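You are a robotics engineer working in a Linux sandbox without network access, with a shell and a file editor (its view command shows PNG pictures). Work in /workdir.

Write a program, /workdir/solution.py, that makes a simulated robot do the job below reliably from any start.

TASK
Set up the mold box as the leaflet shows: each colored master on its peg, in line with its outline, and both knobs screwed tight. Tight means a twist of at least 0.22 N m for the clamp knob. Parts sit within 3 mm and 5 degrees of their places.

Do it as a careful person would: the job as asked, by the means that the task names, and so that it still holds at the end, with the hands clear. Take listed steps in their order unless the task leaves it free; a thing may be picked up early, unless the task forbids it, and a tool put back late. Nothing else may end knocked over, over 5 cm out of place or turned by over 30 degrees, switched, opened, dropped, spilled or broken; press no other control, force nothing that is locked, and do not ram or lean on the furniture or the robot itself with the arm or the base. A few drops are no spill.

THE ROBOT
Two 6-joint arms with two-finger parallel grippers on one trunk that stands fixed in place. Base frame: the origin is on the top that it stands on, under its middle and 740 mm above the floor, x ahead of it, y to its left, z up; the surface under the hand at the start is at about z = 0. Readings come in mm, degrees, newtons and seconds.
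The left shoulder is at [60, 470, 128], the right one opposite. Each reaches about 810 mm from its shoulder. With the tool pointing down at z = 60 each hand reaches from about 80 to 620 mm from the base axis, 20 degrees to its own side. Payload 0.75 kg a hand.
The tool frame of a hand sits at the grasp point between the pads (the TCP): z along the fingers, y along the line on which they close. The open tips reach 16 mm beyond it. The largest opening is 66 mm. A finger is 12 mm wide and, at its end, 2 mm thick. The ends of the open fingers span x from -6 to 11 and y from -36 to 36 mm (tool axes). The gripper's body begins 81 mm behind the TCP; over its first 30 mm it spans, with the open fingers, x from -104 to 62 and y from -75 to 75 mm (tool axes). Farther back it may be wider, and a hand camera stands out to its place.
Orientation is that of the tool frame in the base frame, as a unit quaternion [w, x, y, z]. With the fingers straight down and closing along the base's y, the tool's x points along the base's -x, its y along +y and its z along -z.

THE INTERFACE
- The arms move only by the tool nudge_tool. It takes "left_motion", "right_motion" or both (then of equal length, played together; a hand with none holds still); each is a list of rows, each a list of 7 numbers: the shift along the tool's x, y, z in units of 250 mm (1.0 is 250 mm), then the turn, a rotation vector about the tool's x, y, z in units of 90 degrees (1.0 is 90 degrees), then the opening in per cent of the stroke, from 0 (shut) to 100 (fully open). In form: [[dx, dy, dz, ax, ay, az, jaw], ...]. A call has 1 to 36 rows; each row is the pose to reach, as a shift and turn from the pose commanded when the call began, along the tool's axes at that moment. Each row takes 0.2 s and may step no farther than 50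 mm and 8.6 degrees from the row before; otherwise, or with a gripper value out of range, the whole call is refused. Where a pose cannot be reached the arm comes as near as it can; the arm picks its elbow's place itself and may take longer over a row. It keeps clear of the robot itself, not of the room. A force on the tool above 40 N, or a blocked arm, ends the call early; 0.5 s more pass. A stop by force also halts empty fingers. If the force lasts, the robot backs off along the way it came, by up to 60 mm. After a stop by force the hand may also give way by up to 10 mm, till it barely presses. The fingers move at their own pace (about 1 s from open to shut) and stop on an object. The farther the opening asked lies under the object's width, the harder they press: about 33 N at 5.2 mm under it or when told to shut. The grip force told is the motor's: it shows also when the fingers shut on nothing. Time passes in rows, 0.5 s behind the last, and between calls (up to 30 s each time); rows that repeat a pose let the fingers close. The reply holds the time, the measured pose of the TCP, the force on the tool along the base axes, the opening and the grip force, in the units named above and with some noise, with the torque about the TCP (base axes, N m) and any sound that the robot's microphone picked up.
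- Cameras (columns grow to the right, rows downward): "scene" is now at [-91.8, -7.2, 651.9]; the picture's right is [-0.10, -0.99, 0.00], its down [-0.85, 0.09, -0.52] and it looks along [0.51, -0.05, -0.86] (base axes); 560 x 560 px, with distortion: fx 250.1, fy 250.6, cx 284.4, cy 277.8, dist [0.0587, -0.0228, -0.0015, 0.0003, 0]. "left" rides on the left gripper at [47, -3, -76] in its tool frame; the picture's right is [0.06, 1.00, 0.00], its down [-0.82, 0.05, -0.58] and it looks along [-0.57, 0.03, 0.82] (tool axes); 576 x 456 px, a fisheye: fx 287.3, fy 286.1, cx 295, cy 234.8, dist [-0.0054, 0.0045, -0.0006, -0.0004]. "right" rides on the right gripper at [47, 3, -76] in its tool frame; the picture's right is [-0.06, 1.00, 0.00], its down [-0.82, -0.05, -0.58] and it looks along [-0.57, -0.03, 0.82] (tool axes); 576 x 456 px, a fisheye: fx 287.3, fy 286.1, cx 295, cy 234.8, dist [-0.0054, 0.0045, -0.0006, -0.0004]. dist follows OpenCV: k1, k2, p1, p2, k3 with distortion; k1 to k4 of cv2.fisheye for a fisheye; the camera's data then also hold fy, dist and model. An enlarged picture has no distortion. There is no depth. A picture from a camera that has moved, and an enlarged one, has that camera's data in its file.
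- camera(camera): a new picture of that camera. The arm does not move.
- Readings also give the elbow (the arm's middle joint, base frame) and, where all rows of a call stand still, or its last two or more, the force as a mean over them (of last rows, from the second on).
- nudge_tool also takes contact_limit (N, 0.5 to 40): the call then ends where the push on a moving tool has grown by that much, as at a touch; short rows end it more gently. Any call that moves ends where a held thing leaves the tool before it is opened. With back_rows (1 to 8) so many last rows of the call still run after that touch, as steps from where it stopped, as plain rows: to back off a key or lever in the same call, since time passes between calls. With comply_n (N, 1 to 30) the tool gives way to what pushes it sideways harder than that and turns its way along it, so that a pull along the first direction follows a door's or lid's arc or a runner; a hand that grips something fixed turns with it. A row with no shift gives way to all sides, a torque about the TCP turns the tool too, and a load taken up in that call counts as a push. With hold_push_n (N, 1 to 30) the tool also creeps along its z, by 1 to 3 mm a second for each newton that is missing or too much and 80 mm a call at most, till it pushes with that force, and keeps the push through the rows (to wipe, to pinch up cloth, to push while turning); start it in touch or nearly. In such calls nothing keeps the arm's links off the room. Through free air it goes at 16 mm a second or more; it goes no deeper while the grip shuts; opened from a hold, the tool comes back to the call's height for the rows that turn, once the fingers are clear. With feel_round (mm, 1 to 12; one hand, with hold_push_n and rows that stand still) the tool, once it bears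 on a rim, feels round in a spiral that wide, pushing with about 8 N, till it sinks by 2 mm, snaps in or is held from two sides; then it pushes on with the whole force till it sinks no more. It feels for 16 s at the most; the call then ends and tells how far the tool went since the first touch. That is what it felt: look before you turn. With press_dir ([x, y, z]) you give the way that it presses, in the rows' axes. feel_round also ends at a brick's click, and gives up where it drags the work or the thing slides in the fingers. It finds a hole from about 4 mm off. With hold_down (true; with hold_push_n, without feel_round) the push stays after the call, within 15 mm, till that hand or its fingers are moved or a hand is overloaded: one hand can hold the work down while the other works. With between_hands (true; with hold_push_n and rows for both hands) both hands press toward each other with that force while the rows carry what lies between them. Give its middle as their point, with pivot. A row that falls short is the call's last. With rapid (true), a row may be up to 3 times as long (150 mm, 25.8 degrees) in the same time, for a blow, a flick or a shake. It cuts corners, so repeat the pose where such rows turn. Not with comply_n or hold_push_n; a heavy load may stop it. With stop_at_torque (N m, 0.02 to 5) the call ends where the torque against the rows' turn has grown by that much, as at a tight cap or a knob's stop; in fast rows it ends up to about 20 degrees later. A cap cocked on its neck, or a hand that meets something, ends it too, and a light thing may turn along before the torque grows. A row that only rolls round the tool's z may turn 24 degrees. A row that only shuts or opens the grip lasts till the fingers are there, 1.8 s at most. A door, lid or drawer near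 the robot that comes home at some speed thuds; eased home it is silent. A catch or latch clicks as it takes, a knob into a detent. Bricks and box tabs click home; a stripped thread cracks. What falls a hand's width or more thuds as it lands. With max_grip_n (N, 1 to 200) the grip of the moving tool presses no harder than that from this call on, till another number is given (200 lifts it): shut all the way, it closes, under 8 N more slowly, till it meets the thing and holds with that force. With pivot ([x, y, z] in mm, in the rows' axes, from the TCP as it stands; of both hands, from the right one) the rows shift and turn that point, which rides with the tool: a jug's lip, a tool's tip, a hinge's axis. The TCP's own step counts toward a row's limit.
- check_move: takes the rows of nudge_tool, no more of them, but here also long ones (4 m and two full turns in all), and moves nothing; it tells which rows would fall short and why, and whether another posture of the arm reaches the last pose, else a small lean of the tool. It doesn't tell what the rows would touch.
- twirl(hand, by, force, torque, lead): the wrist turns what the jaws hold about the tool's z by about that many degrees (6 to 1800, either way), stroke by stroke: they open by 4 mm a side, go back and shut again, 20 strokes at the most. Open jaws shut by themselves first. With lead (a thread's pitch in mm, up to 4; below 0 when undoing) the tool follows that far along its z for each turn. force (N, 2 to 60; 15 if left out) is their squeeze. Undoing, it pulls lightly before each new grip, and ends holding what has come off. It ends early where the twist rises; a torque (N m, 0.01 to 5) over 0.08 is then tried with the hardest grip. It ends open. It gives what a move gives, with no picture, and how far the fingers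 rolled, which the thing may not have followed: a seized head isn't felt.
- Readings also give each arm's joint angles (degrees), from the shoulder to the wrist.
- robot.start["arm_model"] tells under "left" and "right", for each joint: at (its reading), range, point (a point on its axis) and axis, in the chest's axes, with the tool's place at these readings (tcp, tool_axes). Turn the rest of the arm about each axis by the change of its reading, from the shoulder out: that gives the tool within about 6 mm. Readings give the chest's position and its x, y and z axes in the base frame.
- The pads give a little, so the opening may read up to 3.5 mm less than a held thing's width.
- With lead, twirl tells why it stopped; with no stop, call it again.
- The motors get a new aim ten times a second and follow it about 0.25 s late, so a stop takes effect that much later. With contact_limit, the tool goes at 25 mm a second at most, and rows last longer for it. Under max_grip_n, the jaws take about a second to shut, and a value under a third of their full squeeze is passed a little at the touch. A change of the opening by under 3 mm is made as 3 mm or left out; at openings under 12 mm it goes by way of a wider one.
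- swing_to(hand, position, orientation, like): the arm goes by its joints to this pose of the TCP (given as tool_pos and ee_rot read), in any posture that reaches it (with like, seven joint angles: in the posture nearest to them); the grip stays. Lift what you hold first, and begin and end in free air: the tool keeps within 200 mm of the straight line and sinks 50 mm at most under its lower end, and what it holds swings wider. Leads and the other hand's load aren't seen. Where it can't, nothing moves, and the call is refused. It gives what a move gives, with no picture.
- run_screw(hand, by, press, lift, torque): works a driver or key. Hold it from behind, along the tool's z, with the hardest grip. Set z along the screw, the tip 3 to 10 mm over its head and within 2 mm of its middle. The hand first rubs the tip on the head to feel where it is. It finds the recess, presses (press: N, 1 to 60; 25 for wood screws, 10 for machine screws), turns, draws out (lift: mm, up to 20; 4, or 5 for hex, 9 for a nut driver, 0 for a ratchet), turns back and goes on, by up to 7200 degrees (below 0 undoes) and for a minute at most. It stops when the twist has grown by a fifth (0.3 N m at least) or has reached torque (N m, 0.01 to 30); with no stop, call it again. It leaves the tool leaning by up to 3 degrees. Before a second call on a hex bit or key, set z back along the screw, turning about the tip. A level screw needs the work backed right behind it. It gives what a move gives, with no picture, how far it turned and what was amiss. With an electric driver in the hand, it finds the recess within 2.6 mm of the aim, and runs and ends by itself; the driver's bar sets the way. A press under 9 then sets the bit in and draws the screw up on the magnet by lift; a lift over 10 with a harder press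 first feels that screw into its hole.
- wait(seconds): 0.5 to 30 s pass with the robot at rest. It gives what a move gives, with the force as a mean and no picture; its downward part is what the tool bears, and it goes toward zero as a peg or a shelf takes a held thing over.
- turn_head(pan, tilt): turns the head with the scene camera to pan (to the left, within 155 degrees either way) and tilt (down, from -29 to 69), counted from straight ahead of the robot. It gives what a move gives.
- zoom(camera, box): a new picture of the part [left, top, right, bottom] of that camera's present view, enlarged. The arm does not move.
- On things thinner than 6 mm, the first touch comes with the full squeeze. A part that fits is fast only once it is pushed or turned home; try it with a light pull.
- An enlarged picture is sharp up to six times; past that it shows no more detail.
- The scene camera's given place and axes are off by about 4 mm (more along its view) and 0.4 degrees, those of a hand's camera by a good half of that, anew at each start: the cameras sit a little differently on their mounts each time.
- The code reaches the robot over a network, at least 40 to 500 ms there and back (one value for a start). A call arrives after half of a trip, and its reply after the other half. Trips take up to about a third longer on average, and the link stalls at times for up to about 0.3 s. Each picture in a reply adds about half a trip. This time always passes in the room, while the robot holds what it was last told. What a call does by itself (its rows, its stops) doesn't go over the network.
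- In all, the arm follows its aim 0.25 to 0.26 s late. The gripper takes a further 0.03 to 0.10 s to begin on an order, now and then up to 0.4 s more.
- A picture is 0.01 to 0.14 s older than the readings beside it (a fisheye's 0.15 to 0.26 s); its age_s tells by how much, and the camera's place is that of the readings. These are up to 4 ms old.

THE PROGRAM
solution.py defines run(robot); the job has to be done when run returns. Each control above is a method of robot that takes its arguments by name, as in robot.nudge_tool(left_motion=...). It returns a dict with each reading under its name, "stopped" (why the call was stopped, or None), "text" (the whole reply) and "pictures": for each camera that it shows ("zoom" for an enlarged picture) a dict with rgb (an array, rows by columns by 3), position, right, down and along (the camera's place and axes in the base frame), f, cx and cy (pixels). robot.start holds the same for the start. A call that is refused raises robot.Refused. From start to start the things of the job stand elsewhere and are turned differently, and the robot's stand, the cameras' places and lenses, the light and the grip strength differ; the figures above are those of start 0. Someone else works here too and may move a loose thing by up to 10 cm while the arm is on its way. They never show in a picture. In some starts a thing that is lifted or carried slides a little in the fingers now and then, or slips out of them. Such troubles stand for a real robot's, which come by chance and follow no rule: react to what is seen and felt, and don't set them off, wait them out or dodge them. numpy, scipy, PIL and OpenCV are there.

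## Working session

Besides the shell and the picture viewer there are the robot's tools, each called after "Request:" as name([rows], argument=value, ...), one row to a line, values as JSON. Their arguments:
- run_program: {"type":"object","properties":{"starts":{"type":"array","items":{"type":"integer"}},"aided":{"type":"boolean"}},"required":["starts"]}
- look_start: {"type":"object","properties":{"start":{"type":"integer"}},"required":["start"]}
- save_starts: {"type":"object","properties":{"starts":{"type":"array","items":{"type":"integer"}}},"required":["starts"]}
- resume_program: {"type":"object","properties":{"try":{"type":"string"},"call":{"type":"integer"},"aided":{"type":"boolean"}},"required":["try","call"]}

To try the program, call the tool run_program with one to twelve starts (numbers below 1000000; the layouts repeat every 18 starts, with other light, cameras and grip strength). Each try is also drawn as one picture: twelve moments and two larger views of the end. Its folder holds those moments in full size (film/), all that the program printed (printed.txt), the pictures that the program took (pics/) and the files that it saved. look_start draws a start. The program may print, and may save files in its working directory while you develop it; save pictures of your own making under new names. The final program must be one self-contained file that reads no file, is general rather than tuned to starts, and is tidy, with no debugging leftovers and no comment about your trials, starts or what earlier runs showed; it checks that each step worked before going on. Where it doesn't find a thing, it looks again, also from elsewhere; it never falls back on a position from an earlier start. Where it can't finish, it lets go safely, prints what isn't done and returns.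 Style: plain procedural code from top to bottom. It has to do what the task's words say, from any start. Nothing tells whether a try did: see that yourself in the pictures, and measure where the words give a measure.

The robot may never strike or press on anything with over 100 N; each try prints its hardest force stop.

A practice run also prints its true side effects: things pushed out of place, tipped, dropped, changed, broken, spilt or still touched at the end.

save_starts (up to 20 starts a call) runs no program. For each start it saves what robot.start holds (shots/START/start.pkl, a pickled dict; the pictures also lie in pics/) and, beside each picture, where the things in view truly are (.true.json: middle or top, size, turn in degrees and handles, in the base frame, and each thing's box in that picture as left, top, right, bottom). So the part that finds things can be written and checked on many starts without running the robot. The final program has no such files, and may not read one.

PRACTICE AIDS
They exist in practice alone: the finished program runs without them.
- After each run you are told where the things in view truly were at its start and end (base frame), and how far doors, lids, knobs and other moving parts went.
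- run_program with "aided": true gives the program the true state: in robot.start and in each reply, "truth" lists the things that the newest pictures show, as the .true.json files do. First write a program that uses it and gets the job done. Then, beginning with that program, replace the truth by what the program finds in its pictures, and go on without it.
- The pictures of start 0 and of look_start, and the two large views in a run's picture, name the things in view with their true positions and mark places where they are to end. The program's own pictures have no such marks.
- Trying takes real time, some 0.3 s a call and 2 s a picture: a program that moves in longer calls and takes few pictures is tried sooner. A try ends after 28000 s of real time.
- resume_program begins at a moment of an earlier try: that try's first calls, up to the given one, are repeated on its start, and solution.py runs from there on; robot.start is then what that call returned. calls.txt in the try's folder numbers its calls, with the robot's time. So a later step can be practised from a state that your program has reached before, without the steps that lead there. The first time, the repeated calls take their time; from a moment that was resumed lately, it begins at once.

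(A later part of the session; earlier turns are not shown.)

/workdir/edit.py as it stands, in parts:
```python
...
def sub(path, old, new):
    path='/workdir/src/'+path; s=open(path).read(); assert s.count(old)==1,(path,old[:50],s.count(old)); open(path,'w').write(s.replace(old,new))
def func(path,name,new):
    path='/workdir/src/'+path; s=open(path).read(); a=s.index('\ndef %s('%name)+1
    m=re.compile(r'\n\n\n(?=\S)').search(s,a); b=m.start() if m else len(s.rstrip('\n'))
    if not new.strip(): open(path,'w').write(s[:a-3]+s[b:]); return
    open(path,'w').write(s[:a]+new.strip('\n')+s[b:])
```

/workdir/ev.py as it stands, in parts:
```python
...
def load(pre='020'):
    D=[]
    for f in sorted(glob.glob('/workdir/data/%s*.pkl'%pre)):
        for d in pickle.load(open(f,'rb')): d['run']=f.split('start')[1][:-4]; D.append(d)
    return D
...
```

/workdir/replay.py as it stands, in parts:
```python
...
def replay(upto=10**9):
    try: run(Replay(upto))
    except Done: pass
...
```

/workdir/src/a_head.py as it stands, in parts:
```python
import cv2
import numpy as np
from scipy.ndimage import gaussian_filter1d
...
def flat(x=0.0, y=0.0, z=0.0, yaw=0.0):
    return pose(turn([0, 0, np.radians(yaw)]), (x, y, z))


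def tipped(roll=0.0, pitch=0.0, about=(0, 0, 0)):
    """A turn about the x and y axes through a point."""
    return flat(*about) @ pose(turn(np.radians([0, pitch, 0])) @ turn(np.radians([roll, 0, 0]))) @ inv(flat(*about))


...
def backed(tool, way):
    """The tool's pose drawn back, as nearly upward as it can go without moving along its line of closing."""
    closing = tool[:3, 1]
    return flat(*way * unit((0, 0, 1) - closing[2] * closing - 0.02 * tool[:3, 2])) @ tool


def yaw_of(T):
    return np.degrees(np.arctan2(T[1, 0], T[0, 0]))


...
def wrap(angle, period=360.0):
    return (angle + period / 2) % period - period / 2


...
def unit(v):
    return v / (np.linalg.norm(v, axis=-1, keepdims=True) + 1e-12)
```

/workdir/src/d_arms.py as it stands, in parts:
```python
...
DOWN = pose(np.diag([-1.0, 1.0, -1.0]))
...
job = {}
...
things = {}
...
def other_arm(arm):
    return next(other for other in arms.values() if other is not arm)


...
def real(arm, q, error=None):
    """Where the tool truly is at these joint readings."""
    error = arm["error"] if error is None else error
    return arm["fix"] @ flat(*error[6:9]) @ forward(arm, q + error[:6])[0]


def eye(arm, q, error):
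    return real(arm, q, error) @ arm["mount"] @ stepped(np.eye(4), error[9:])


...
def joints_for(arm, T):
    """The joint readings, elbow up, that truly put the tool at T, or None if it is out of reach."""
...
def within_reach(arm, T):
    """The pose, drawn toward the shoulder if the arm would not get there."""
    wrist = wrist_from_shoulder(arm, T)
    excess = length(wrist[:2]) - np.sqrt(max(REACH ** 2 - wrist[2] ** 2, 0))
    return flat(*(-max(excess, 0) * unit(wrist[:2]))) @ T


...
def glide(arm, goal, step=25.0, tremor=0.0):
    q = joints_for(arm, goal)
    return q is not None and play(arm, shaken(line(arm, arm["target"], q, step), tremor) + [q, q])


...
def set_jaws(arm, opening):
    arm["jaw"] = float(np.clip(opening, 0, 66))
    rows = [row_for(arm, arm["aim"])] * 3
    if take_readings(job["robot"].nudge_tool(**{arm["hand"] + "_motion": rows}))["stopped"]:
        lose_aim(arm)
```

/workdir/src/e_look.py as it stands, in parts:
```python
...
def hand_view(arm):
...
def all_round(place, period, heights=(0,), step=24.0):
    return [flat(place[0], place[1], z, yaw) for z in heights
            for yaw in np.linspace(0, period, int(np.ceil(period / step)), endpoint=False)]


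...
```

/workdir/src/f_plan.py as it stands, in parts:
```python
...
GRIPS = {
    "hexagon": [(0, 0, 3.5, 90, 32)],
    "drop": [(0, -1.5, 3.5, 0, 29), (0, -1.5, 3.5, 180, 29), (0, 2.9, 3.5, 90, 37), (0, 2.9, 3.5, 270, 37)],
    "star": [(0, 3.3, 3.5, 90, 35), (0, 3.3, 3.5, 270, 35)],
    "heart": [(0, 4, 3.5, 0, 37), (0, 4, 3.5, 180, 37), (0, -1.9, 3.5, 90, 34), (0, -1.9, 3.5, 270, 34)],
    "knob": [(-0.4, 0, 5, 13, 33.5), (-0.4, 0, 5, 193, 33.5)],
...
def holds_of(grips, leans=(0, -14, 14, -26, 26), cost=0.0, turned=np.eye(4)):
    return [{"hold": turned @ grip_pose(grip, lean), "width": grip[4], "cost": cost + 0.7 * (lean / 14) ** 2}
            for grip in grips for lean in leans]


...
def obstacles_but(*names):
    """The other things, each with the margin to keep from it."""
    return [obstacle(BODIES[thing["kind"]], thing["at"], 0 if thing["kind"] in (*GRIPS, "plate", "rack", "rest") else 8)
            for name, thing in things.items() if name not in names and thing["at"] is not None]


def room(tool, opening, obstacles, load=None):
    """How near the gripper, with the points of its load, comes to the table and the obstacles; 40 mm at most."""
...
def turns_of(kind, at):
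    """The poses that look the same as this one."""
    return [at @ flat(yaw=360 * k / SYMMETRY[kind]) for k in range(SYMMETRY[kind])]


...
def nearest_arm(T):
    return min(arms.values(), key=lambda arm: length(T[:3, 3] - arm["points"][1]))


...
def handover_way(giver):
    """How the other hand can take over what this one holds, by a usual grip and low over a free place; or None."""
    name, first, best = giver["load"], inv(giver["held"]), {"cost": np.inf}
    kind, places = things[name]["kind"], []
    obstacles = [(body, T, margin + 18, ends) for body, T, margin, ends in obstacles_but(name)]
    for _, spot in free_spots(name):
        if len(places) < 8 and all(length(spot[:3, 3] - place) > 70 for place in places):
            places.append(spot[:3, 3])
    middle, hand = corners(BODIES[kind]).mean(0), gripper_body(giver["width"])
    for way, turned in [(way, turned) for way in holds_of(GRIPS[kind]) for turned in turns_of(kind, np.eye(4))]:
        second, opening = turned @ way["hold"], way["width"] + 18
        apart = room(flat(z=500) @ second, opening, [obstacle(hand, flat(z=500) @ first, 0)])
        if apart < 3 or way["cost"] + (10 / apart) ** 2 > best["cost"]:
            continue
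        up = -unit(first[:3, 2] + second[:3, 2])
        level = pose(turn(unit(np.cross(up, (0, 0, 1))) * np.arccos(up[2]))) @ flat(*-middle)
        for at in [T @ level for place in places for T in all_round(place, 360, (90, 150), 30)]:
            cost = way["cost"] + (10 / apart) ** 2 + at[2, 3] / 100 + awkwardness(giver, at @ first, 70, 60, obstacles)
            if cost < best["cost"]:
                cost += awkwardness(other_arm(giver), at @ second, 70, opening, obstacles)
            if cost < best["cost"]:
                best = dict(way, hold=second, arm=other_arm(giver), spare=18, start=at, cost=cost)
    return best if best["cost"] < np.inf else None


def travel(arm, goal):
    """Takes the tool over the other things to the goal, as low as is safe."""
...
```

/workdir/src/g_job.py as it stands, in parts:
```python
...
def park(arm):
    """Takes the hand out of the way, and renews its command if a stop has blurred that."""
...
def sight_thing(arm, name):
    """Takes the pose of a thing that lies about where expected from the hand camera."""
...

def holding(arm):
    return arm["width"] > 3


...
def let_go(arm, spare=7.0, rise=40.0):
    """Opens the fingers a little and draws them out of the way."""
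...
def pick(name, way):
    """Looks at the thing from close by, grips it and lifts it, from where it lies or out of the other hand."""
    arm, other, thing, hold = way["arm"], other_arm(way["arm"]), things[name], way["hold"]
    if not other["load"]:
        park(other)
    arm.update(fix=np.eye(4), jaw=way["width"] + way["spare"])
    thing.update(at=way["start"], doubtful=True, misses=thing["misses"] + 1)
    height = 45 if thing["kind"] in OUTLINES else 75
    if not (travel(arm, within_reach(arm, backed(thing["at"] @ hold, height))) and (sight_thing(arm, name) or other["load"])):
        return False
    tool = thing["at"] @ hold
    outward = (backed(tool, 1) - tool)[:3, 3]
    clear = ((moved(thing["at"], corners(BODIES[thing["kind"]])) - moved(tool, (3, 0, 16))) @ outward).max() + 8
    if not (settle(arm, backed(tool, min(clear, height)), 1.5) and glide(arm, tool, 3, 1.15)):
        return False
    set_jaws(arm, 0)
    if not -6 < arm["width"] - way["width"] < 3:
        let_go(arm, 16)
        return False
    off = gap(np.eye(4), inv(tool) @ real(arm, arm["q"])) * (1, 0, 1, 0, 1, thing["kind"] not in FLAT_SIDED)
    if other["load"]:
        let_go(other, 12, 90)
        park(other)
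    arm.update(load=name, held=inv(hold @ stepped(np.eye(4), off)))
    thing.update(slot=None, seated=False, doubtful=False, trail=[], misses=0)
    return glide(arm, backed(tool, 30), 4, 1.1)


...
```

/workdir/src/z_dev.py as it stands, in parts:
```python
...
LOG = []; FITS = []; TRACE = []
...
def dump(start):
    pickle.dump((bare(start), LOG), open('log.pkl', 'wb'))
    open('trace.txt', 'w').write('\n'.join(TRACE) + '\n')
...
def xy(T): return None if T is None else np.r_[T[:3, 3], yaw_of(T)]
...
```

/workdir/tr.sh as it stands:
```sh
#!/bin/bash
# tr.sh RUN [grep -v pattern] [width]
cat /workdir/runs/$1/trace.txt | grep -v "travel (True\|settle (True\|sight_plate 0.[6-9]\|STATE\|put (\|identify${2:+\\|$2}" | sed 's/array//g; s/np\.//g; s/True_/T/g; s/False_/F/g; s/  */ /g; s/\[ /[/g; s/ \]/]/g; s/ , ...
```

```bash
cd /workdir && cat src/b_shapes.py
```

```text
# ---------------------------------------------------------------- shapes of the things

COLOURS = {
    "table": (190, 165, 115), "plate": (115, 122, 128), "floor": (205, 208, 200),
    "long wall": (210, 210, 203), "short wall": (50, 100, 195), "frame": (210, 110, 30),
    "wood": (75, 52, 40), "knob": (50, 50, 52), "heart": (215, 115, 150), "star": (205, 170, 30),
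    "drop": (100, 55, 150), "hexagon": (45, 125, 55), "paper": (190, 190, 180), "hole": (20, 18, 18),
    "unknown": (np.nan,) * 3,
}
PEGS = {"hexagon": (34, -25), "drop": (-34, -27), "star": (34, 22), "heart": (-34, 24)}
STUDS = (-102.2, 102.2)
PLATE_LEVEL = 2.0


def ring(radius, n, start=0.0):
    a = np.radians(start + np.arange(n) * 360 / n)
    return np.c_[np.cos(a), np.sin(a)] * np.reshape(radius, (-1, 1))


def rectangle(x0, x1, y0, y1):
    return np.array([(x0, y0), (x1, y0), (x1, y1), (x0, y1)], float)


def mirrored(half):
    """A closed outline from its right half, listed from the bottom to the top."""
    half = np.array(half, float)
    return np.vstack([half, half[-2:0:-1] * (-1, 1)])


def at_height(outline, z):
    return np.c_[outline, np.full(len(outline), float(z))]


def new_body(shiny=False):
    """Of two faces of a shiny body, either may look the brighter."""
    return {"solids": [], "edges": [], "inks": [], "shiny": shiny}


def add_solid(body, points, colour):
    planes = np.unique(ConvexHull(points).equations.round(5), axis=0)
    body["solids"].append((planes, np.array(COLOURS[colour], float), np.array(points, float)))


def add_block(body, outline, z0, z1, colour):
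    add_solid(body, np.vstack([at_height(outline, z0), at_height(outline, z1)]), colour)


def add_edges(body, starts, ends, ink="unknown"):
    """Edges to fit; with an ink they are printed lines."""
    body["edges"] += list(zip(starts, ends))
    body["inks"] += [COLOURS[ink]] * len(starts)


def add_loop(body, points, ink="unknown"):
    add_edges(body, points, np.roll(points, -1, axis=0), ink)


def add_prism_edges(body, one, other):
    add_loop(body, one)
    add_loop(body, other)
    add_edges(body, one, other)


def add_bar(body, one, other, colour):
    add_solid(body, np.vstack([one, other]), colour)
    add_prism_edges(body, one, other)


OUTLINES = {
    "hexagon": ring(18.5, 6),
    "drop": mirrored([(0, -15.6), (6.8, -14.1), (12.5, -9.0), (14.5, -1.9), (12.3, 5.6), (0, 21.3)]),
    "star": ring([11.55, 20.85] * 5, 10, 54),
    "heart": mirrored([(0, -18.9), (8.6, -11.3), (15.5, -3.1), (18.5, 5.6), (16.4, 12.7), (10.5, 15.9),
                       (4.7, 15.0), (0, 10.6)]),
    "knob": ring([15.55, 16.25, 17.0, 16.25] * 7, 28, 13.1),
}


def plate_body():
    body = new_body()
    for outline, z0, z1, colour in ((rectangle(-125, 125, -80, 80), 0, 10, "plate"),
                                    (rectangle(-70, 70, -50, 50), 10, 16, "floor")):
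        add_bar(body, at_height(outline, z0), at_height(outline, z1), colour)
    for side in (1, -1):
        rail = rectangle(59 * side, 68.1 * side, 10, 19.2)
        add_bar(body, *(np.c_[np.full(4, x), rail] for x in (-50, 50)), "plate")
        for end in (1, -1):
            stop = rectangle(95.9 * end, 104.2 * end, 48.7 * side, 60.1 * side)
            add_bar(body, at_height(stop, 10), at_height(stop, 19.1), "plate")
    for x in STUDS:
        add_block(body, ring(3.3, 6) + (x, 0), 10, 77, "unknown")
    for kind, peg in PEGS.items():
        add_loop(body, at_height(OUTLINES[kind] * 1.05 + peg, 17.1), kind)
        add_block(body, ring(5.3, 6) + peg, 16, 25, "unknown")
    return body


def prism_body(kind, z0, z1, sectors):
    body, outline = new_body(shiny=kind in PEGS), OUTLINES[kind]
    for part in np.array_split(np.arange(len(outline)), sectors):
        piece = outline[np.append(part, part[-1] + 1) % len(outline)]
        add_block(body, np.vstack([piece, (0, 0)]), z0, z1, kind)
    add_prism_edges(body, at_height(outline, z0), at_height(outline, z1))
    return body


def knob_body():
    """A lobed head on a hub, with a hole through both."""
    body = prism_body("knob", 6, 18.7, 7)
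    add_block(body, ring(10, 8), 0, 6, "knob")
    add_block(body, ring(3.4, 7, 38.8), 18, 18.8, "hole")
    add_loop(body, at_height(ring(3.4, 7, 38.8), 18.8))
    return body


def wall_body(kind, half, back, slot_end, open_side):
    """A wall along x; its two slots reach from the open side's height to slot_end."""
    body, inner, outer = new_body(), half - 25, half - 16
    for x0, x1, z in ((-half, -outer, open_side), (-inner, inner, open_side), (outer, half, open_side),
                      (-half, half, slot_end)):
        add_block(body, rectangle(x0, x1, -4, 4), back, z, kind)
    face = np.array([(half, back), (half, open_side), (outer, open_side), (outer, slot_end),
                     (inner, slot_end), (inner, open_side)], float)
    face = np.vstack([face, face[::-1] * (-1, 1)])
    add_prism_edges(body, *(np.insert(face, 1, y, axis=1) for y in (-4, 4)))
    return body


def frame_body():
    body = new_body()
    for side in (1, -1):
        add_block(body, rectangle(-84.4, 84.4, 50.4 * side, 64.4 * side), 0, 8, "frame")
        add_block(body, rectangle(70.4 * side, 84.4 * side, -64.4, 64.4), 0, 8, "frame")
        add_block(body, rectangle(70.4 * side, 119.5 * side, -16, 16), 0, 8, "frame")
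    end = np.array([(84.4, -64.4), (84.4, -16), (119.5, -16), (119.5, 16), (84.4, 16), (84.4, 64.4)])
    for outline in (np.vstack([end, -end]), rectangle(-70.4, 70.4, -50.4, 50.4)):
        add_prism_edges(body, at_height(outline, 0), at_height(outline, 8))
    return body


def blocks_body(blocks, colour):
    body = new_body()
    for *sides, z0, z1 in blocks:
        add_block(body, rectangle(*sides), z0, z1, colour)
    return body


def leaflet_body():
    """The leaning sheet; the origin is the middle of its lower edge, y points behind it."""
    body = new_body()
    sheet = np.array([(-210, 0, 2), (210, 0, 2), (210, 136, 265), (-210, 136, 265)], float)
    add_solid(body, np.vstack([sheet, sheet + (0, 4, -2)]), "paper")
    low = np.vstack([sheet[3] * 0.35 + sheet[0] * 0.65, sheet[:2], sheet[2] * 0.35 + sheet[1] * 0.65])
    add_edges(body, low[:-1], low[1:])
    return body


def mast_body():
    body = new_body()
    add_block(body, ring(48, 8), 0, 15, "unknown")
    add_solid(body, np.vstack([at_height(ring(28, 8), 0), at_height(ring(28, 8) - (110, 0), 560)]), "unknown")
    return body


def gripper_body(opening, margin=0.0, housing=True):
    """Fingers and housing in the tool frame."""
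    body = blocks_body([(-104, 62, -75, 75, -111, -81), (-55, 75, -45, 45, -200, -111)] if housing else [], "unknown")
    for side in (1, -1):
        cuts = [at_height(rectangle(x0 - margin, x1 + margin, side * (opening - margin) / 2,
                                    side * (opening / 2 + thick + margin)), z + margin)
                for x0, x1, thick, z in ((-1, 9.5, 2, 16), (-18, 22, 12, -31), (-25, 29, 28, -46), (-28, 29, 40, -81))]
        add_solid(body, np.vstack(cuts[:2]), "unknown")
        add_solid(body, np.vstack(cuts[1:]), "unknown")
    return body


def joined(parts):
    """One body made of several (body, pose)."""
    whole = new_body()
    for body, T in parts:
        whole["solids"] += [(planes @ inv(T), colour, moved(T, points)) for planes, colour, points in body["solids"]]
        whole["edges"] += [tuple(moved(T, edge)) for edge in body["edges"]]
        whole["inks"] += body["inks"]
    return whole


def top_only(body):
    top = corners(body)[:, 2].max()
    edges = [(start, end) for start, end in body["edges"] if start[2] == end[2] == top]
    return dict(body, edges=edges, inks=body["inks"][:len(edges)])


def corners(body):
    return np.vstack([points for _, _, points in body["solids"]])


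def skin(body, spacing=9.0):
    """Points spread along the edges and diagonals of the body's faces."""
    spread = []
    for _, _, points in body["solids"]:
        triangles = ConvexHull(points).simplices
        for a, b in points[np.unique(np.sort(np.stack([triangles, np.roll(triangles, 1, 1)], -1).reshape(-1, 2)), axis=0)]:
            spread.append(np.linspace(a, b, 2 + int(length(b - a) / spacing)))
    spread = np.vstack(spread)
    return spread[np.unique(np.round(spread / 3), axis=0, return_index=True)[1]]


def distance(body, T, points):
    """About how far the nearest of the points is from the body; below zero inside it."""
    local = moved(inv(T), points)
    return min((local @ planes[:, :3].T + planes[:, 3]).max(1).min() for planes, _, _ in body["solids"])


BODIES = {
    "plate": plate_body(), "frame": frame_body(), "leaflet": leaflet_body(), "mast": mast_body(),
    "arm foot": blocks_body([(-230, 105, -105, 105, 0, 25), (-65, 65, -65, 65, 0, 175)], "unknown"),
    "hexagon": prism_body("hexagon", 0, 18, 1), "drop": prism_body("drop", 0, 18, 1),
    "star": prism_body("star", 0, 18, 5), "heart": prism_body("heart", 0, 18, 2), "knob": knob_body(),
    "long wall": wall_body("long wall", 95, 0, 22, 45), "short wall": wall_body("short wall", 75, 45, 23, 0),
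    "rack": blocks_body([(-40, 40, -81, 81, 0, 6)] + [(-40, 40, y - 10, y + 10, 0, 18) for y in (-63, -21, 21, 63)],
                        "wood"),
    "rest": blocks_body([(-62, -50, -68, 68, 0, 14), (50, 62, -68, 68, 0, 14), (-56, 56, -8, 8, 0, 6)], "wood"),
}
# of a master that stands on something only the top outline shows clearly
STANDING = dict(BODIES, **{kind: top_only(BODIES[kind]) for kind in PEGS})
SYMMETRY = {"hexagon": 6, "drop": 1, "star": 5, "heart": 1, "knob": 7, "long wall": 2, "short wall": 2, "frame": 2}
```

```bash
cd /workdir && time python replay.py 030_start25 "replay(509); print([ (i,f[1],round(f[6],2)) for i,f in enumerate(FITS) if f[1]=='sight_thing'][-3:]); ids=[i for i,f in enumerate(FITS) if f[1]=='sight_thing'][-3:]; show(ids,3,200,4); pickle.dump([FITS[i] for i in ids],open('/workdir/shadow.pkl','wb'))"
```

```text
[(461, 'sight_thing', 0.76), (511, 'sight_thing', 0.37), (560, 'sight_thing', 0.18)]
real	2m41.994s
user	2m36.888s
sys	0m4.633s
```

View /workdir/pics/a.png

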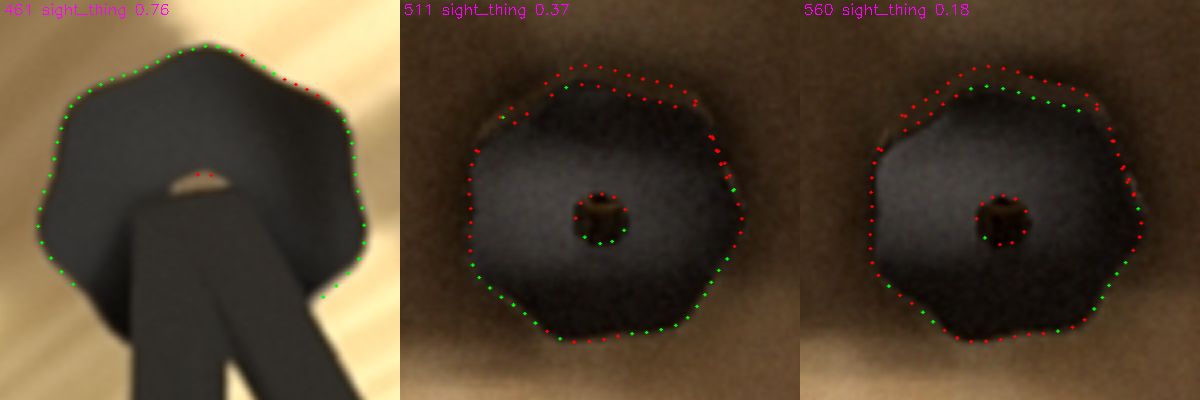

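```bash
cd /workdir && cat > t40.py <<'E'
_blobs=blobs; B=[]
def blobs(view,*a):
    r=_blobs(view,*a); B.append((len(LOG),view,a,r)); print(len(LOG),a,np.array(r)); return r
_vo=views_over
def views_over(place):
    r=_vo(place); print('views',xy(place),len(r)); return r
replay(139)
v=B[-1][1]; cv2.imwrite('/workdir/pics/a.png',cv2.resize(v['rgb'][...,::-1],None,fx=1.6,fy=1.6))
pickle.dump((B[-1],things,{k:v for k,v in job.items() if k!='robot'}),open('/workdir/blob.pkl','wb'))
E
time python replay.py 030_start20 "exec(open('/workdir/t40.py').read())"
```

```text
5 ('short wall', 50, 30, 2) [[334.4 317.6   0. ]]
6 ('frame', 55, 14, 3) [[ 185.5 -268.4    0. ]
 [  21.9 -592.4    0. ]
 [ 182.1 -262.6    0. ]]
7 ('hexagon', 10, 14, 3) [[ 482.1 -393.2    0. ]]
8 ('drop', 10, 14, 3) [[ 409.  -232.9    0. ]]
9 ('star', 10, 14, 3) [[ 463.9  -45.2    0. ]
 [ 146.6 -592.4    0. ]
 [ 225.1 -332.5    0. ]]
10 ('heart', 10, 14, 3) [[ 330.8 -141.1    0. ]
 [ 414.8 -235.1    0. ]]
11 ('knob', 10, 14, 6) [[147.  166.2   0. ]
 [474.2 275.1   0. ]
 [343.2  85.8   0. ]
 [133.  441.3   0. ]
 [343.6  62.2   0. ]
 [344.3  29.5   0. ]]
12 ('knob', 10, 14, 6) [[147.  166.2   0. ]
 [474.2 275.1   0. ]
 [343.2  85.8   0. ]
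 [133.  441.3   0. ]
 [343.6  62.2   0. ]
 [344.3  29.5   0. ]]
views [ 385.8 -189.9    0.  -106.7] 2
views [ 427.2 -199.5    0.  -102.2] 2
116 ('star', 10, 14, 3) [[ 433.1   48.     0. ]
 [ 146.5 -592.4    0. ]
 [  28.6 -593.3    0. ]]
views [398.6  38.3   0.  -57. ] 0
views [329.5  26.8   0.  -57. ] 2
views [438.2  44.9   0.  -57. ] 0
137 ('star', 10, 10, 4) [[ 437.4   29.     0. ]
 [ 227.1 -334.1    0. ]
 [ 148.7 -594.     0. ]
 [  29.1 -595.2    0. ]]
real	1m0.940s
user	1m0.020s
sys	0m2.547s
```

View /workdir/pics/a.png

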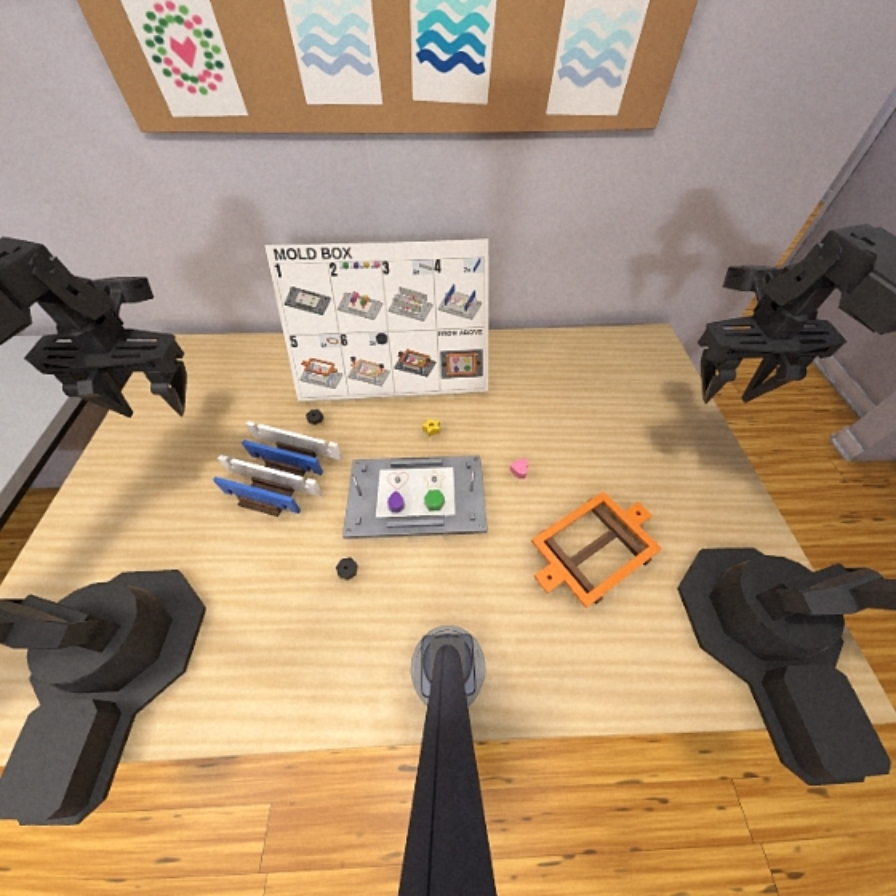

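```bash
cd /workdir && cat edit.py && python - <<'E'
from edit import *
func('src/g_job.py','views_over','''def views_over(place):
    """Two pictures of the place from above by a hand camera, best with their wide side along its x."""
    obstacles = obstacles_but()
    yaws = sorted(range(-180, 180, 45), key=lambda yaw: abs(wrap(yaw_of(place) + yaw)) + 5 * abs(abs(yaw) - 90))
    for back, arm, yaw in product((0, 50), (nearest_arm(place), other_arm(nearest_arm(place))), yaws):
        over = flat(*back * unit(arm["points"][1, :2] - place[:2, 3])) @ place @ flat(yaw=yaw)
        tools = [over @ tipped(pitch=lean) @ flat(z=170 - back / 2) @ DOWN for lean in (8, -16)]
        if all(joints_for(arm, tool) is not None and room(tool, 66, obstacles) > 12 for tool in tools):
            park(other_arm(arm))
            arm.update(fix=np.eye(4), jaw=66.0)
            views = [hand_view(arm) for tool in tools if travel(arm, tool)]
            if views:
                return views
    return []
''')
sub('src/a_head.py','import cv2\n','from itertools import product\n\nimport cv2\n')
sub('src/g_job.py','''def holding(arm):''','''def sight_from_afar(arm, name, hold):
    """Looks for the thing from farther off, where the hand's shadow falls elsewhere."""
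    for lean in (-16, 16):
        tool = within_reach(arm, things[name]["at"] @ hold @ tipped(pitch=lean) @ flat(z=-130))
        if room(tool, 66, obstacles_but()) > 12 and travel(arm, tool) and sight_thing(arm, name):
            return travel(arm, within_reach(arm, backed(things[name]["at"] @ hold, 75)))
    return False


def holding(arm):''')
sub('src/g_job.py','''    if not (travel(arm, within_reach(arm, backed(thing["at"] @ hold, height))) and (sight_thing(arm, name) or other["load"])):
        return False
''','''    if not travel(arm, within_reach(arm, backed(thing["at"] @ hold, height))):
        return False
    if not (sight_thing(arm, name) or other["load"] or sight_from_afar(arm, name, hold)):
        return False
''')
E
grep -n "for .* in \[(.* for .* for " src/*.py
```

```text
import re
def sub(path, old, new):
    path='/workdir/src/'+path; s=open(path).read(); assert s.count(old)==1,(path,old[:50],s.count(old)); open(path,'w').write(s.replace(old,new))
def func(path,name,new):
    path='/workdir/src/'+path; s=open(path).read(); a=s.index('\ndef %s('%name)+1
    m=re.compile(r'\n\n\n(?=\S)').search(s,a); b=m.start() if m else len(s.rstrip('\n'))
    if not new.strip(): open(path,'w').write(s[:a-3]+s[b:]); return
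    open(path,'w').write(s[:a]+new.strip('\n')+s[b:])
src/f_plan.py:172:    for way, turned in [(way, turned) for way in holds_of(GRIPS[kind]) for turned in turns_of(kind, np.eye(4))]:
src/f_plan.py:197:    for rise, detour in [(rise, detour) for detour in (False, True) for rise in (0, 20, 40, 65, 100, 150)]:
src/g_job.py:58:    for down, pitch in [(down, pitch) for down in (0, 5) for pitch in (0, -5, 5, -11, 11)] if found["share"] < 0.35 else []:Traceback (most recent call last):
  File "<stdin>", line 2, in <module>
  File "/workdir/edit.py", line 5, in func
    path='/workdir/src/'+path; s=open(path).read(); a=s.index('\ndef %s('%name)+1
                                 ~~~~^^^^^^
FileNotFoundError: [Errno 2] No such file or directory: '/workdir/src/src/g_job.py'
```

```bash
cd /workdir && python - <<'E'
from edit import *
func('g_job.py','views_over','''def views_over(place):
    """Two pictures of the place from above by a hand camera, best with their wide side along its x."""
    obstacles = obstacles_but()
    yaws = sorted(range(-180, 180, 45), key=lambda yaw: abs(wrap(yaw_of(place) + yaw)) + 5 * abs(abs(yaw) - 90))
    for back, arm, yaw in product((0, 50), (nearest_arm(place), other_arm(nearest_arm(place))), yaws):
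        over = flat(*back * unit(arm["points"][1, :2] - place[:2, 3])) @ place @ flat(yaw=yaw)
        tools = [over @ tipped(pitch=lean) @ flat(z=170 - back / 2) @ DOWN for lean in (8, -16)]
        if all(joints_for(arm, tool) is not None and room(tool, 66, obstacles) > 12 for tool in tools):
            park(other_arm(arm))
            arm.update(fix=np.eye(4), jaw=66.0)
            views = [hand_view(arm) for tool in tools if travel(arm, tool)]
            if views:
                return views
    return []
''')
sub('a_head.py','import cv2\n','from itertools import product\n\nimport cv2\n')
sub('g_job.py','''def holding(arm):''','''def sight_from_afar(arm, name, hold):
    """Looks for the thing from farther off, where the hand's shadow falls elsewhere."""
    for lean in (-16, 16):
        tool = within_reach(arm, things[name]["at"] @ hold @ tipped(pitch=lean) @ flat(z=-130))
        if room(tool, 66, obstacles_but()) > 12 and travel(arm, tool) and sight_thing(arm, name):
            return travel(arm, within_reach(arm, backed(things[name]["at"] @ hold, 75)))
    return False


def holding(arm):''')
sub('g_job.py','''    if not (travel(arm, within_reach(arm, backed(thing["at"] @ hold, height))) and (sight_thing(arm, name) or other["load"])):
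        return False
''','''    if not travel(arm, within_reach(arm, backed(thing["at"] @ hold, height))):
        return False
    if not (sight_thing(arm, name) or other["load"] or sight_from_afar(arm, name, hold)):
        return False
''')
func('g_job.py','let_go','''def let_go(arm, spare=7.0, straight=False):
    """Opens the fingers a little and draws them out of the way: upward, or straight back."""
    if arm["load"]:
        things[arm["load"]]["at"] = real(arm, arm["q"]) @ arm["held"]
    set_jaws(arm, arm["width"] + 2 + spare)
    arm["load"], tool = None, real(arm, arm["target"])
    glide(arm, within_reach(arm, tool @ flat(z=-70) if straight else backed(tool, 40)), 5, 1.1)
''')
sub('g_job.py','let_go(other, 12, 90)','let_go(other, 12, straight=True)')
sub('f_plan.py','for way, turned in [(way, turned) for way in holds_of(GRIPS[kind]) for turned in turns_of(kind, np.eye(4))]:','for way, turned in product(holds_of(GRIPS[kind]), turns_of(kind, np.eye(4))):')
sub('f_plan.py','for rise, detour in [(rise, detour) for detour in (False, True) for rise in (0, 20, 40, 65, 100, 150)]:','for detour, rise in product((False, True), (0, 20, 40, 65, 100, 150)):')
sub('g_job.py','for down, pitch in [(down, pitch) for down in (0, 5) for pitch in (0, -5, 5, -11, 11)] if found','for down, pitch in product((0, 5), (0, -5, 5, -11, 11)) if found')
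sub('f_plan.py','for at in [T @ level for place in places for T in all_round(place, 360, (90, 150), 30)]:','for at in (T @ level for place in places for T in all_round(place, 360, (90, 150), 30)):')
E
grep -n "let_go(" src/*.py; ./build.sh empty.py; cat empty.py
```

```text
src/g_job.py:78:def let_go(arm, spare=7.0, straight=False):
src/g_job.py:106:        let_go(arm, 16)
src/g_job.py:110:        let_go(other, 12, straight=True)
src/g_job.py:124:    let_go(arm, 12)
src/g_job.py:235:            let_go(arm, 16 if kind == "knob" else 7)
src/i_run.py:80:            let_go(arm, 16)
```

Request:
run_program(starts=[20,25,27,33], aided=true)

```text
start 20: the program ran to its end; ended at 1721 s after 606 calls; force stops 0; side effects: none; picture: runs/031_start20/film.png
truly, at the start (base frame, mm): heart master middle [333.0, -146.0, 9.0], turned 168.0 degrees; star master middle [470.0, -51.0, 9.0], turned 15.0 degrees; drop master middle [412.0, -242.0, 9.0], turned -107.0 degrees; hexagon master middle [482.0, -402.0, 9.0], turned -153.0 degrees; long wall middle [322.0, 314.0, 29.0], turned -109.0 degrees; short wall middle [282.0, 328.0, 29.0], turned -109.0 degrees; long wall middle [401.0, 287.0, 29.0], turned -109.0 degrees; short wall middle [361.0, 301.0, 29.0], turned -109.0 degrees; clamp frame middle [171.0, -251.0, 18.0], turned -59.0 degrees; clamp knob middle [476.0, 266.0, 10.0], turned 42.0 degrees; clamp knob middle [149.0, 159.0, 10.0], turned -159.0 degrees; wall rack middle [342.0, 307.0, 9.0], turned -109.0 degrees; frame rest middle [171.0, -251.0, 7.0], turned -59.0 degrees; leaflet middle [633.0, 106.0, 133.0], turned -88.0 degrees
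truly, at the end (base frame, mm): heart master middle [307.0, 84.0, 27.0], turned -90.0 degrees; star master middle [306.0, 17.0, 27.0], turned 54.0 degrees; drop master middle [260.0, 84.0, 27.0], turned -89.0 degrees; hexagon master middle [260.0, 16.0, 27.0], turned -150.0 degrees; long wall middle [231.0, 50.0, 34.0], turned -90.0 degrees; short wall middle [284.0, 124.0, 34.0], turned 0.0 degrees; long wall middle [340.0, 50.0, 34.0], turned -90.0 degrees; short wall middle [285.0, -25.0, 34.0], turned 0.0 degrees; clamp frame middle [285.0, 51.0, 61.0], turned -90.0 degrees; clamp knob middle [285.0, 152.0, 74.0], turned 146.0 degrees; clamp knob middle [285.0, -52.0, 74.0], turned -100.0 degrees; wall rack middle [336.0, 309.0, 9.0], turned -109.0 degrees; frame rest middle [171.0, -251.0, 7.0], turned -59.0 degrees
The mold box is set up and both knobs are tight.

start 25: the program ran to its end; ended at 1644 s after 615 calls; force stops 0; side effects: none; picture: runs/031_start25/film.png
truly, at the start (base frame, mm): heart master middle [377.0, -383.0, 9.0], turned 53.0 degrees; star master middle [117.0, 4.0, 9.0], turned 70.0 degrees; drop master middle [542.0, -391.0, 9.0], turned -68.0 degrees; hexagon master middle [410.0, -131.0, 9.0], turned -54.0 degrees; long wall middle [252.0, 271.0, 29.0], turned -96.0 degrees; short wall middle [211.0, 276.0, 29.0], turned -96.0 degrees; long wall middle [336.0, 262.0, 29.0], turned -96.0 degrees; short wall middle [294.0, 267.0, 29.0], turned -96.0 degrees; clamp frame middle [186.0, -281.0, 18.0], turned -72.0 degrees; clamp knob middle [479.0, 345.0, 10.0], turned 27.0 degrees; clamp knob middle [146.0, 109.0, 10.0], turned 167.0 degrees; leaflet middle [571.0, -120.0, 133.0], turned -89.0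 degrees; frame rest middle [186.0, -281.0, 7.0], turned -72.0 degrees; wall rack middle [273.0, 269.0, 9.0], turned -96.0 degrees
truly, at the end (base frame, mm): heart master middle [308.0, -16.0, 27.0], turned -90.0 degrees; star master middle [307.0, -82.0, 27.0], turned -18.0 degrees; drop master middle [261.0, -16.0, 27.0], turned -88.0 degrees; hexagon master middle [260.0, -84.0, 27.0], turned -90.0 degrees; long wall middle [231.0, -50.0, 34.0], turned -90.0 degrees; short wall middle [286.0, 24.0, 34.0], turned 0.0 degrees; long wall middle [340.0, -50.0, 34.0], turned -90.0 degrees; short wall middle [285.0, -124.0, 34.0], turned -180.0 degrees; clamp frame middle [285.0, -49.0, 61.0], turned -90.0 degrees; clamp knob middle [285.0, 52.0, 74.0], turned 57.0 degrees; clamp knob middle [285.0, -152.0, 74.0], turned 162.0 degrees; wall rack middle [272.0, 270.0, 9.0], turned -96.0 degrees; frame rest middle [186.0, -281.0, 7.0], turned -72.0 degrees; leaflet middle [571.0, -120.0, 133.0], turned -89.0 degrees
The mold box is set up and both knobs are tight.

start 27: the program ran to its end; ended at 1659 s after 621 calls; force stops 0; side effects: none; picture: runs/031_start27/film.png
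truly, at the start (base frame, mm): heart master middle [541.0, -289.0, 9.0], turned -108.0 degrees; star master middle [388.0, -212.0, 9.0], turned 122.0 degrees; drop master middle [383.0, -108.0, 9.0], turned -54.0 degrees; hexagon master middle [256.0, -426.0, 9.0], turned -133.0 degrees; long wall middle [184.0, 263.0, 29.0], turned -91.0 degrees; short wall middle [142.0, 264.0, 29.0], turned -91.0 degrees; long wall middle [268.0, 261.0, 29.0], turned -91.0 degrees; short wall middle [226.0, 262.0, 29.0], turned -91.0 degrees; clamp frame middle [231.0, -235.0, 18.0], turned -102.0 degrees; clamp knob middle [333.0, 423.0, 10.0], turned -119.0 degrees; clamp knob middle [367.0, 257.0, 10.0], turned -36.0 degrees; wall rack middle [205.0, 262.0, 9.0], turned -91.0 degrees; frame rest middle [231.0, -235.0, 7.0], turned -102.0 degrees; leaflet middle [577.0, 45.0, 133.0], turned -91.0 degrees
truly, at the end (base frame, mm): heart master middle [258.0, 34.0, 27.0], turned -90.0 degrees; star master middle [255.0, -35.0, 27.0], turned 126.0 degrees; drop master middle [211.0, 34.0, 27.0], turned -91.0 degrees; hexagon master middle [210.0, -34.0, 27.0], turned -30.0 degrees; long wall middle [180.0, 0.0, 35.0], turned -90.0 degrees; short wall middle [235.0, 74.0, 35.0], turned 0.0 degrees; long wall middle [289.0, 0.0, 34.0], turned -90.0 degrees; short wall middle [235.0, -75.0, 35.0], turned 0.0 degrees; clamp frame middle [235.0, 1.0, 61.0], turned -90.0 degrees; clamp knob middle [235.0, 102.0, 74.0], turned -50.0 degrees; clamp knob middle [235.0, -102.0, 74.0], turned 66.0 degrees; wall rack middle [199.0, 264.0, 9.0], turned -91.0 degrees; frame rest middle [231.0, -235.0, 7.0], turned -102.0 degrees
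The mold box is set up and both knobs are tight.

start 33: the program ran to its end; ended at 2204 s after 812 calls; force stops 0; side effects: none; picture: runs/031_start33/film.png
truly, at the start (base frame, mm): heart master middle [436.0, -98.0, 9.0], turned 157.0 degrees; star master middle [419.0, -170.0, 9.0], turned 131.0 degrees; drop master middle [353.0, -385.0, 9.0], turned 46.0 degrees; hexagon master middle [85.0, -17.0, 9.0], turned -131.0 degrees; long wall middle [331.0, 359.0, 29.0], turned -96.0 degrees; short wall middle [290.0, 363.0, 29.0], turned -96.0 degrees; long wall middle [415.0, 351.0, 29.0], turned -96.0 degrees; short wall middle [373.0, 355.0, 29.0], turned -96.0 degrees; clamp frame middle [306.0, -213.0, 18.0], turned -89.0 degrees; clamp knob middle [162.0, 82.0, 10.0], turned -2.0 degrees; clamp knob middle [553.0, 398.0, 10.0], turned -119.0 degrees; wall rack middle [352.0, 357.0, 9.0], turned -96.0 degrees; frame rest middle [306.0, -213.0, 7.0], turned -89.0 degrees; leaflet middle [609.0, 101.0, 133.0], turned -82.0 degrees
truly, at the end (base frame, mm): heart master middle [307.0, 84.0, 27.0], turned -91.0 degrees; star master middle [306.0, 15.0, 27.0], turned 127.0 degrees; drop master middle [260.0, 84.0, 27.0], turned -89.0 degrees; hexagon master middle [260.0, 16.0, 27.0], turned 90.0 degrees; long wall middle [231.0, 50.0, 34.0], turned -90.0 degrees; short wall middle [285.0, 124.0, 34.0], turned 0.0 degrees; long wall middle [339.0, 50.0, 34.0], turned -90.0 degrees; short wall middle [285.0, -25.0, 34.0], turned 0.0 degrees; clamp frame middle [285.0, 50.0, 61.0], turned -90.0 degrees; clamp knob middle [285.0, -52.0, 74.0], turned -52.0 degrees; clamp knob middle [285.0, 152.0, 74.0], turned -82.0 degrees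; wall rack middle [354.0, 357.0, 9.0], turned -98.0 degrees; frame rest middle [306.0, -213.0, 7.0], turned -89.0 degrees; leaflet middle [609.0, 101.0, 133.0], turned -82.0 degrees
The mold box is set up and both knobs are tight.
```

```bash
cd /workdir && python summ.py 031; for s in 20 33; do grep "release tighten\|tighten\|find_near_seat (" runs/031_start$s/trace.txt | cut -c1-150 | tail -32; echo; done
```

```text
20 |he p2 |dr p2 |st p2 |he p2 |lo2 p5 |lo1 p2 |sh2 p5 |sh1 p5 |fr p3 |kn1 down |kn1 p3 |kn2 p2 t.20 t.42 t.42 t.43
25 |he p2 |dr down |dr p2 |st p2 |he p2 |lo2 p4 |lo1 p2 |sh2 down |sh2 p5 |sh1 p5 |fr p4 |kn1 down |kn1 p2 |kn2 p4 t.16 t.40 t.40 t.42
27 |he p4 |dr p2 |st p2 |he p3 |lo2 p2 |lo1 p5 |sh2 p5 |sh1 p5 |fr p4 |kn2 down STOP@288:reach |kn2!pick@288 down look travel!@305 |kn2 p4 |kn1 p2 t.24 t.41 t.37 t.42
33 |he p4 |dr p3 |st!pick@89 travel!@89 look |st p2 |he p2 |lo2 p2 |lo1 p2 |sh2 p5 |sh1 p5 |fr p5 |kn2 p2 |kn1 p4 start_thread! p2 start_thread! p2 start_thread! down look |kn1 p3 start_thread! p2 start_thread! p2 start_thread! down look |kn1 p3 start_thread! p2 start_thread! p2 start_thread! down look |kn1 p5 t.15 t.41 t.46 t.37
[135] find_near_seat ('hexagon', True, np.True_) 
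[136] find_near_seat ('drop', True, np.True_) 
[137] find_near_seat ('star', True, np.True_) 
[138] find_near_seat ('heart', True, np.True_) 
[489]   release tighten left [-0.1  0.9 -2. ] -140 32.4 [1, 0, 2, 1, -5, 5, 0, 4, -3, 4, 2, 3, 8, 2]
[503]   release tighten left [-1.7  0.9 -1.4] 52 32.4 [0, 4, -3, 4, 2, 3, 8, 2, 6, 3, 9, 14, 20, 27]
[505] tighten 0.20 of 0.15 
[531]   release tighten right [ 1.1 -0.4 -2.7] -143 32.4 [4, 4, 6, 4, 4, 6, 0, 0, 7, 7, 6, 6, 1, 10]
[546]   release tighten right [-3.1  4.4  0.6] 82 32.4 [7, 7, 6, 6, 1, 10, 1, 7, 13, 16, 17, 29, 42, 31]
[556]   release tighten right [-4.3  1.9  1.5] 113 32.4 [10, 1, 7, 13, 16, 17, 29, 42, 31, 26, 6, 23, 36, 49]
[558] tighten 0.42 of 0.42 
[576]   release tighten left [ 4.   3.4 -0.1] 91 32.0 [0, 0, 31, 24, 44, 30, 21, 42]
[578] tighten 0.42 of 0.42 
[593]   release tighten right [-5.7  2.  -0.2] 113 32.4 [0, 0, 48, 32, 18, 35, 43]
[595] tighten 0.43 of 0.42 
[598] find_near_seat ('short wall 1', True, np.True_) 
[599] find_near_seat ('long wall 1', False, True) 
[600] find_near_seat ('short wall 2', False, True) 
[601] find_near_seat ('long wall 2', False, True) 
[602] find_near_seat ('frame', True, np.True_) 
[603] find_near_seat ('hexagon', True, np.True_) 
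[604] find_near_seat ('drop', False, np.True_) 
[605] find_near_seat ('star', True, np.True_) 
[606] find_near_seat ('heart', True, np.True_) 

[91] find_near_seat ('star', False, False) 
[138] find_near_seat ('hexagon', True, np.True_) 
[139] find_near_seat ('drop', True, np.True_) 
[140] find_near_seat ('star', True, np.True_) 
[141] find_near_seat ('heart', True, np.True_) 
[697]   release tighten left [ 0.7  0.3 -0.7] -141 32.2 [-2, 0, 5, 3, 8, 2, 6, 5, 3, 0, 5, 9, 5, 2]
[709]   release tighten left [-1.3 -0.1  0.3] 76 32.8 [8, 2, 6, 5, 3, 0, 5, 9, 5, 2, 3, 3, 18, 15]
[711] tighten 0.15 of 0.15 
[736]   release tighten right [ 0.4  0.  -0.5] -135 32.8 [4, 6, 7, -1, 6, 4, 0, 4, 4, 7, 0, -1, -4, 0]
[756]   release tighten right [-0.7 -1.5  0.1] 5 32.5 [0, 0, 0, 7, 6, 18, 30, 31, 41, 43, 29, 18, 30, 39]
[758] tighten 0.41 of 0.42 
[772]   release tighten left [-2.1 -2.3  0.6] 111 32.5 [0, 0, 32, 48, 46]
[774] tighten 0.46 of 0.42 
[788]   release tighten right [-5.2  0.5 -0.2] 116 32.5 [0, 0, 34, 20, 35, 35]
[799]   release tighten right [-4.7  0.7  0.4] 116 32.5 [0, 0, 34, 20, 35, 35, 16, 34, 37, 18, 27, 44]
[801] tighten 0.37 of 0.42 
[804] find_near_seat ('short wall 1', True, np.True_) 
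[805] find_near_seat ('long wall 1', False, True) 
[806] find_near_seat ('short wall 2', True, np.True_) 
[807] find_near_seat ('long wall 2', False, True) 
[808] find_near_seat ('frame', True, np.True_) 
[809] find_near_seat ('hexagon', True, np.True_) 
[810] find_near_seat ('drop', False, np.True_) 
[811] find_near_seat ('star', True, np.True_) 
[812] find_near_seat ('heart', True, np.True_) 
```

```bash
cd /workdir && ./tr.sh 031_start33 "" 170 | awk -F'[][]' '$2>=385 && $2<=470' | head -50; python - <<'E'
import pickle,numpy as np
s,L=pickle.load(open('runs/031_start33/log.pkl','rb'))
print(L[400][2].keys())
E
```

```text
[385] fit#150 sight_load 0.54 20 [0.2 2.3 -0.2 -0.4 0.1 2.2]
[388] push 12 [-0.3 -0.1 -0.2 -0.1 -0.1 -0.3] F [-0.3 1.3 1.] w 32.5
[389] push 7 [-0.2 -0.1 -0.2 -0.2 -0.2 0.1] F [-3.3 4.4 6.2] w 32.5
[389] press_home (True, ([-0.2, -0.1, -0.2, -0.2, -0.2, 0.1])) 
[395] start_thread ('', False) 
[400] fit#152 sight_load 0.59 20 [0.8 1.4 0.3 -0. 0. 2.5]
[404] push 12 [-0.3 -0.6 0.2 -0.3 -0.3 0.1] F [-3.4 4.6 1.2] w 32.5
[405] push 6 [-0.3 -0.6 0.1 -0.4 -0.3 -0.] F [-4.7 6.3 8.1] w 32.5
[405] press_home (True, ([-0.3, -0.6, 0.1, -0.4, -0.3, -0.])) 
[411] start_thread ('', False) 
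[418] fit#153 sight_load 0.42 15 [0.8 -2.4 -0.2 0.2 0.1 1.3]
[422] set_down ('', True) 
[422] stand_on_table ('', None) 
[422] unload ('', None) 
[427] find_tumbled (([120.4, -29.7, 0., 0.2]), ('0.86', 57, ([121.3, -34.3, 24.7, 132.4, 1.7, -177.6]))) (3.5s)
[431] find_tumbled (([121.1, -34.9, 0., 132.4]), ('0.81', 67, ([120.5, -35., 0.5, -150.9, -1.5, -0.2]))) (3.4s)
[431] find_fallen ('knob 1', True) (7.2s)
[431] look_again ('knob 1', True) (7.2s)
[434] fit#202 sight_thing 0.62 51 [0.4 0.9 -3.5 0.1 0.2 -1.9]
[438] pick ('knob 1', True, ('left', 0.2, ([-1., 3., 21.]), 'lean', 0, 18, ([275.3, 148.2, 71.6, -141.6])), 32.5) 
[441] fit#204 sight_load 0.78 29 [-0.3 0.3 1.1 0. -0. 0.5]
[447] push 12 [0.2 0.3 3.8 -0.4 -0.4 0.] F [-3.6 5. 7.3] w 32.5
[448] push 6 [-0.9 -0.9 0.8 -0.2 -0.3 0.] F [-1.2 2.8 10.5] w 32.5
[449] push 5 [-1. -0.6 -0.1 -0.5 -0.3 -0.1] F [-4.1 6.4 5.8] w 32.5
[449] press_home (True, ([-1., -0.6, -0.1, -0.5, -0.3, -0.1])) 
[455] start_thread ('', False) 
[460] fit#206 sight_load 0.67 24 [0.8 2. 0.3 0. 0. -0.1]
[464] push 12 [-0. 1.9 0. -0.1 -0.2 -0.1] F [-2.8 4.1 -0.8] w 32.5
[465] push 6 [-0.1 1.9 -0.1 -0.1 -0.2 0.1] F [-3.2 5.5 8.9] w 32.5
[465] press_home (True, ([-0.1, 1.9, -0.1, -0.1, -0.2, 0.1])) 
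dict_keys(['stopped', 'text', 'clock', 'left_tool_pos', 'left_ee_rot', 'left_force', 'left_wrist_torque', 'left_width', 'left_grip_force', 'left_joint angles', 'left_elbow', 'right_tool_pos', 'right_ee_rot', 'right_force', 'right_wrist_torque', 'right_width', 'right_grip_force', 'right_joint angles', 'right_elbow', "left joints allow a turn about the tool's z of", 'chest position', 'chest axes', 'head pan, tilt', 'truth', 'pictures'])
```

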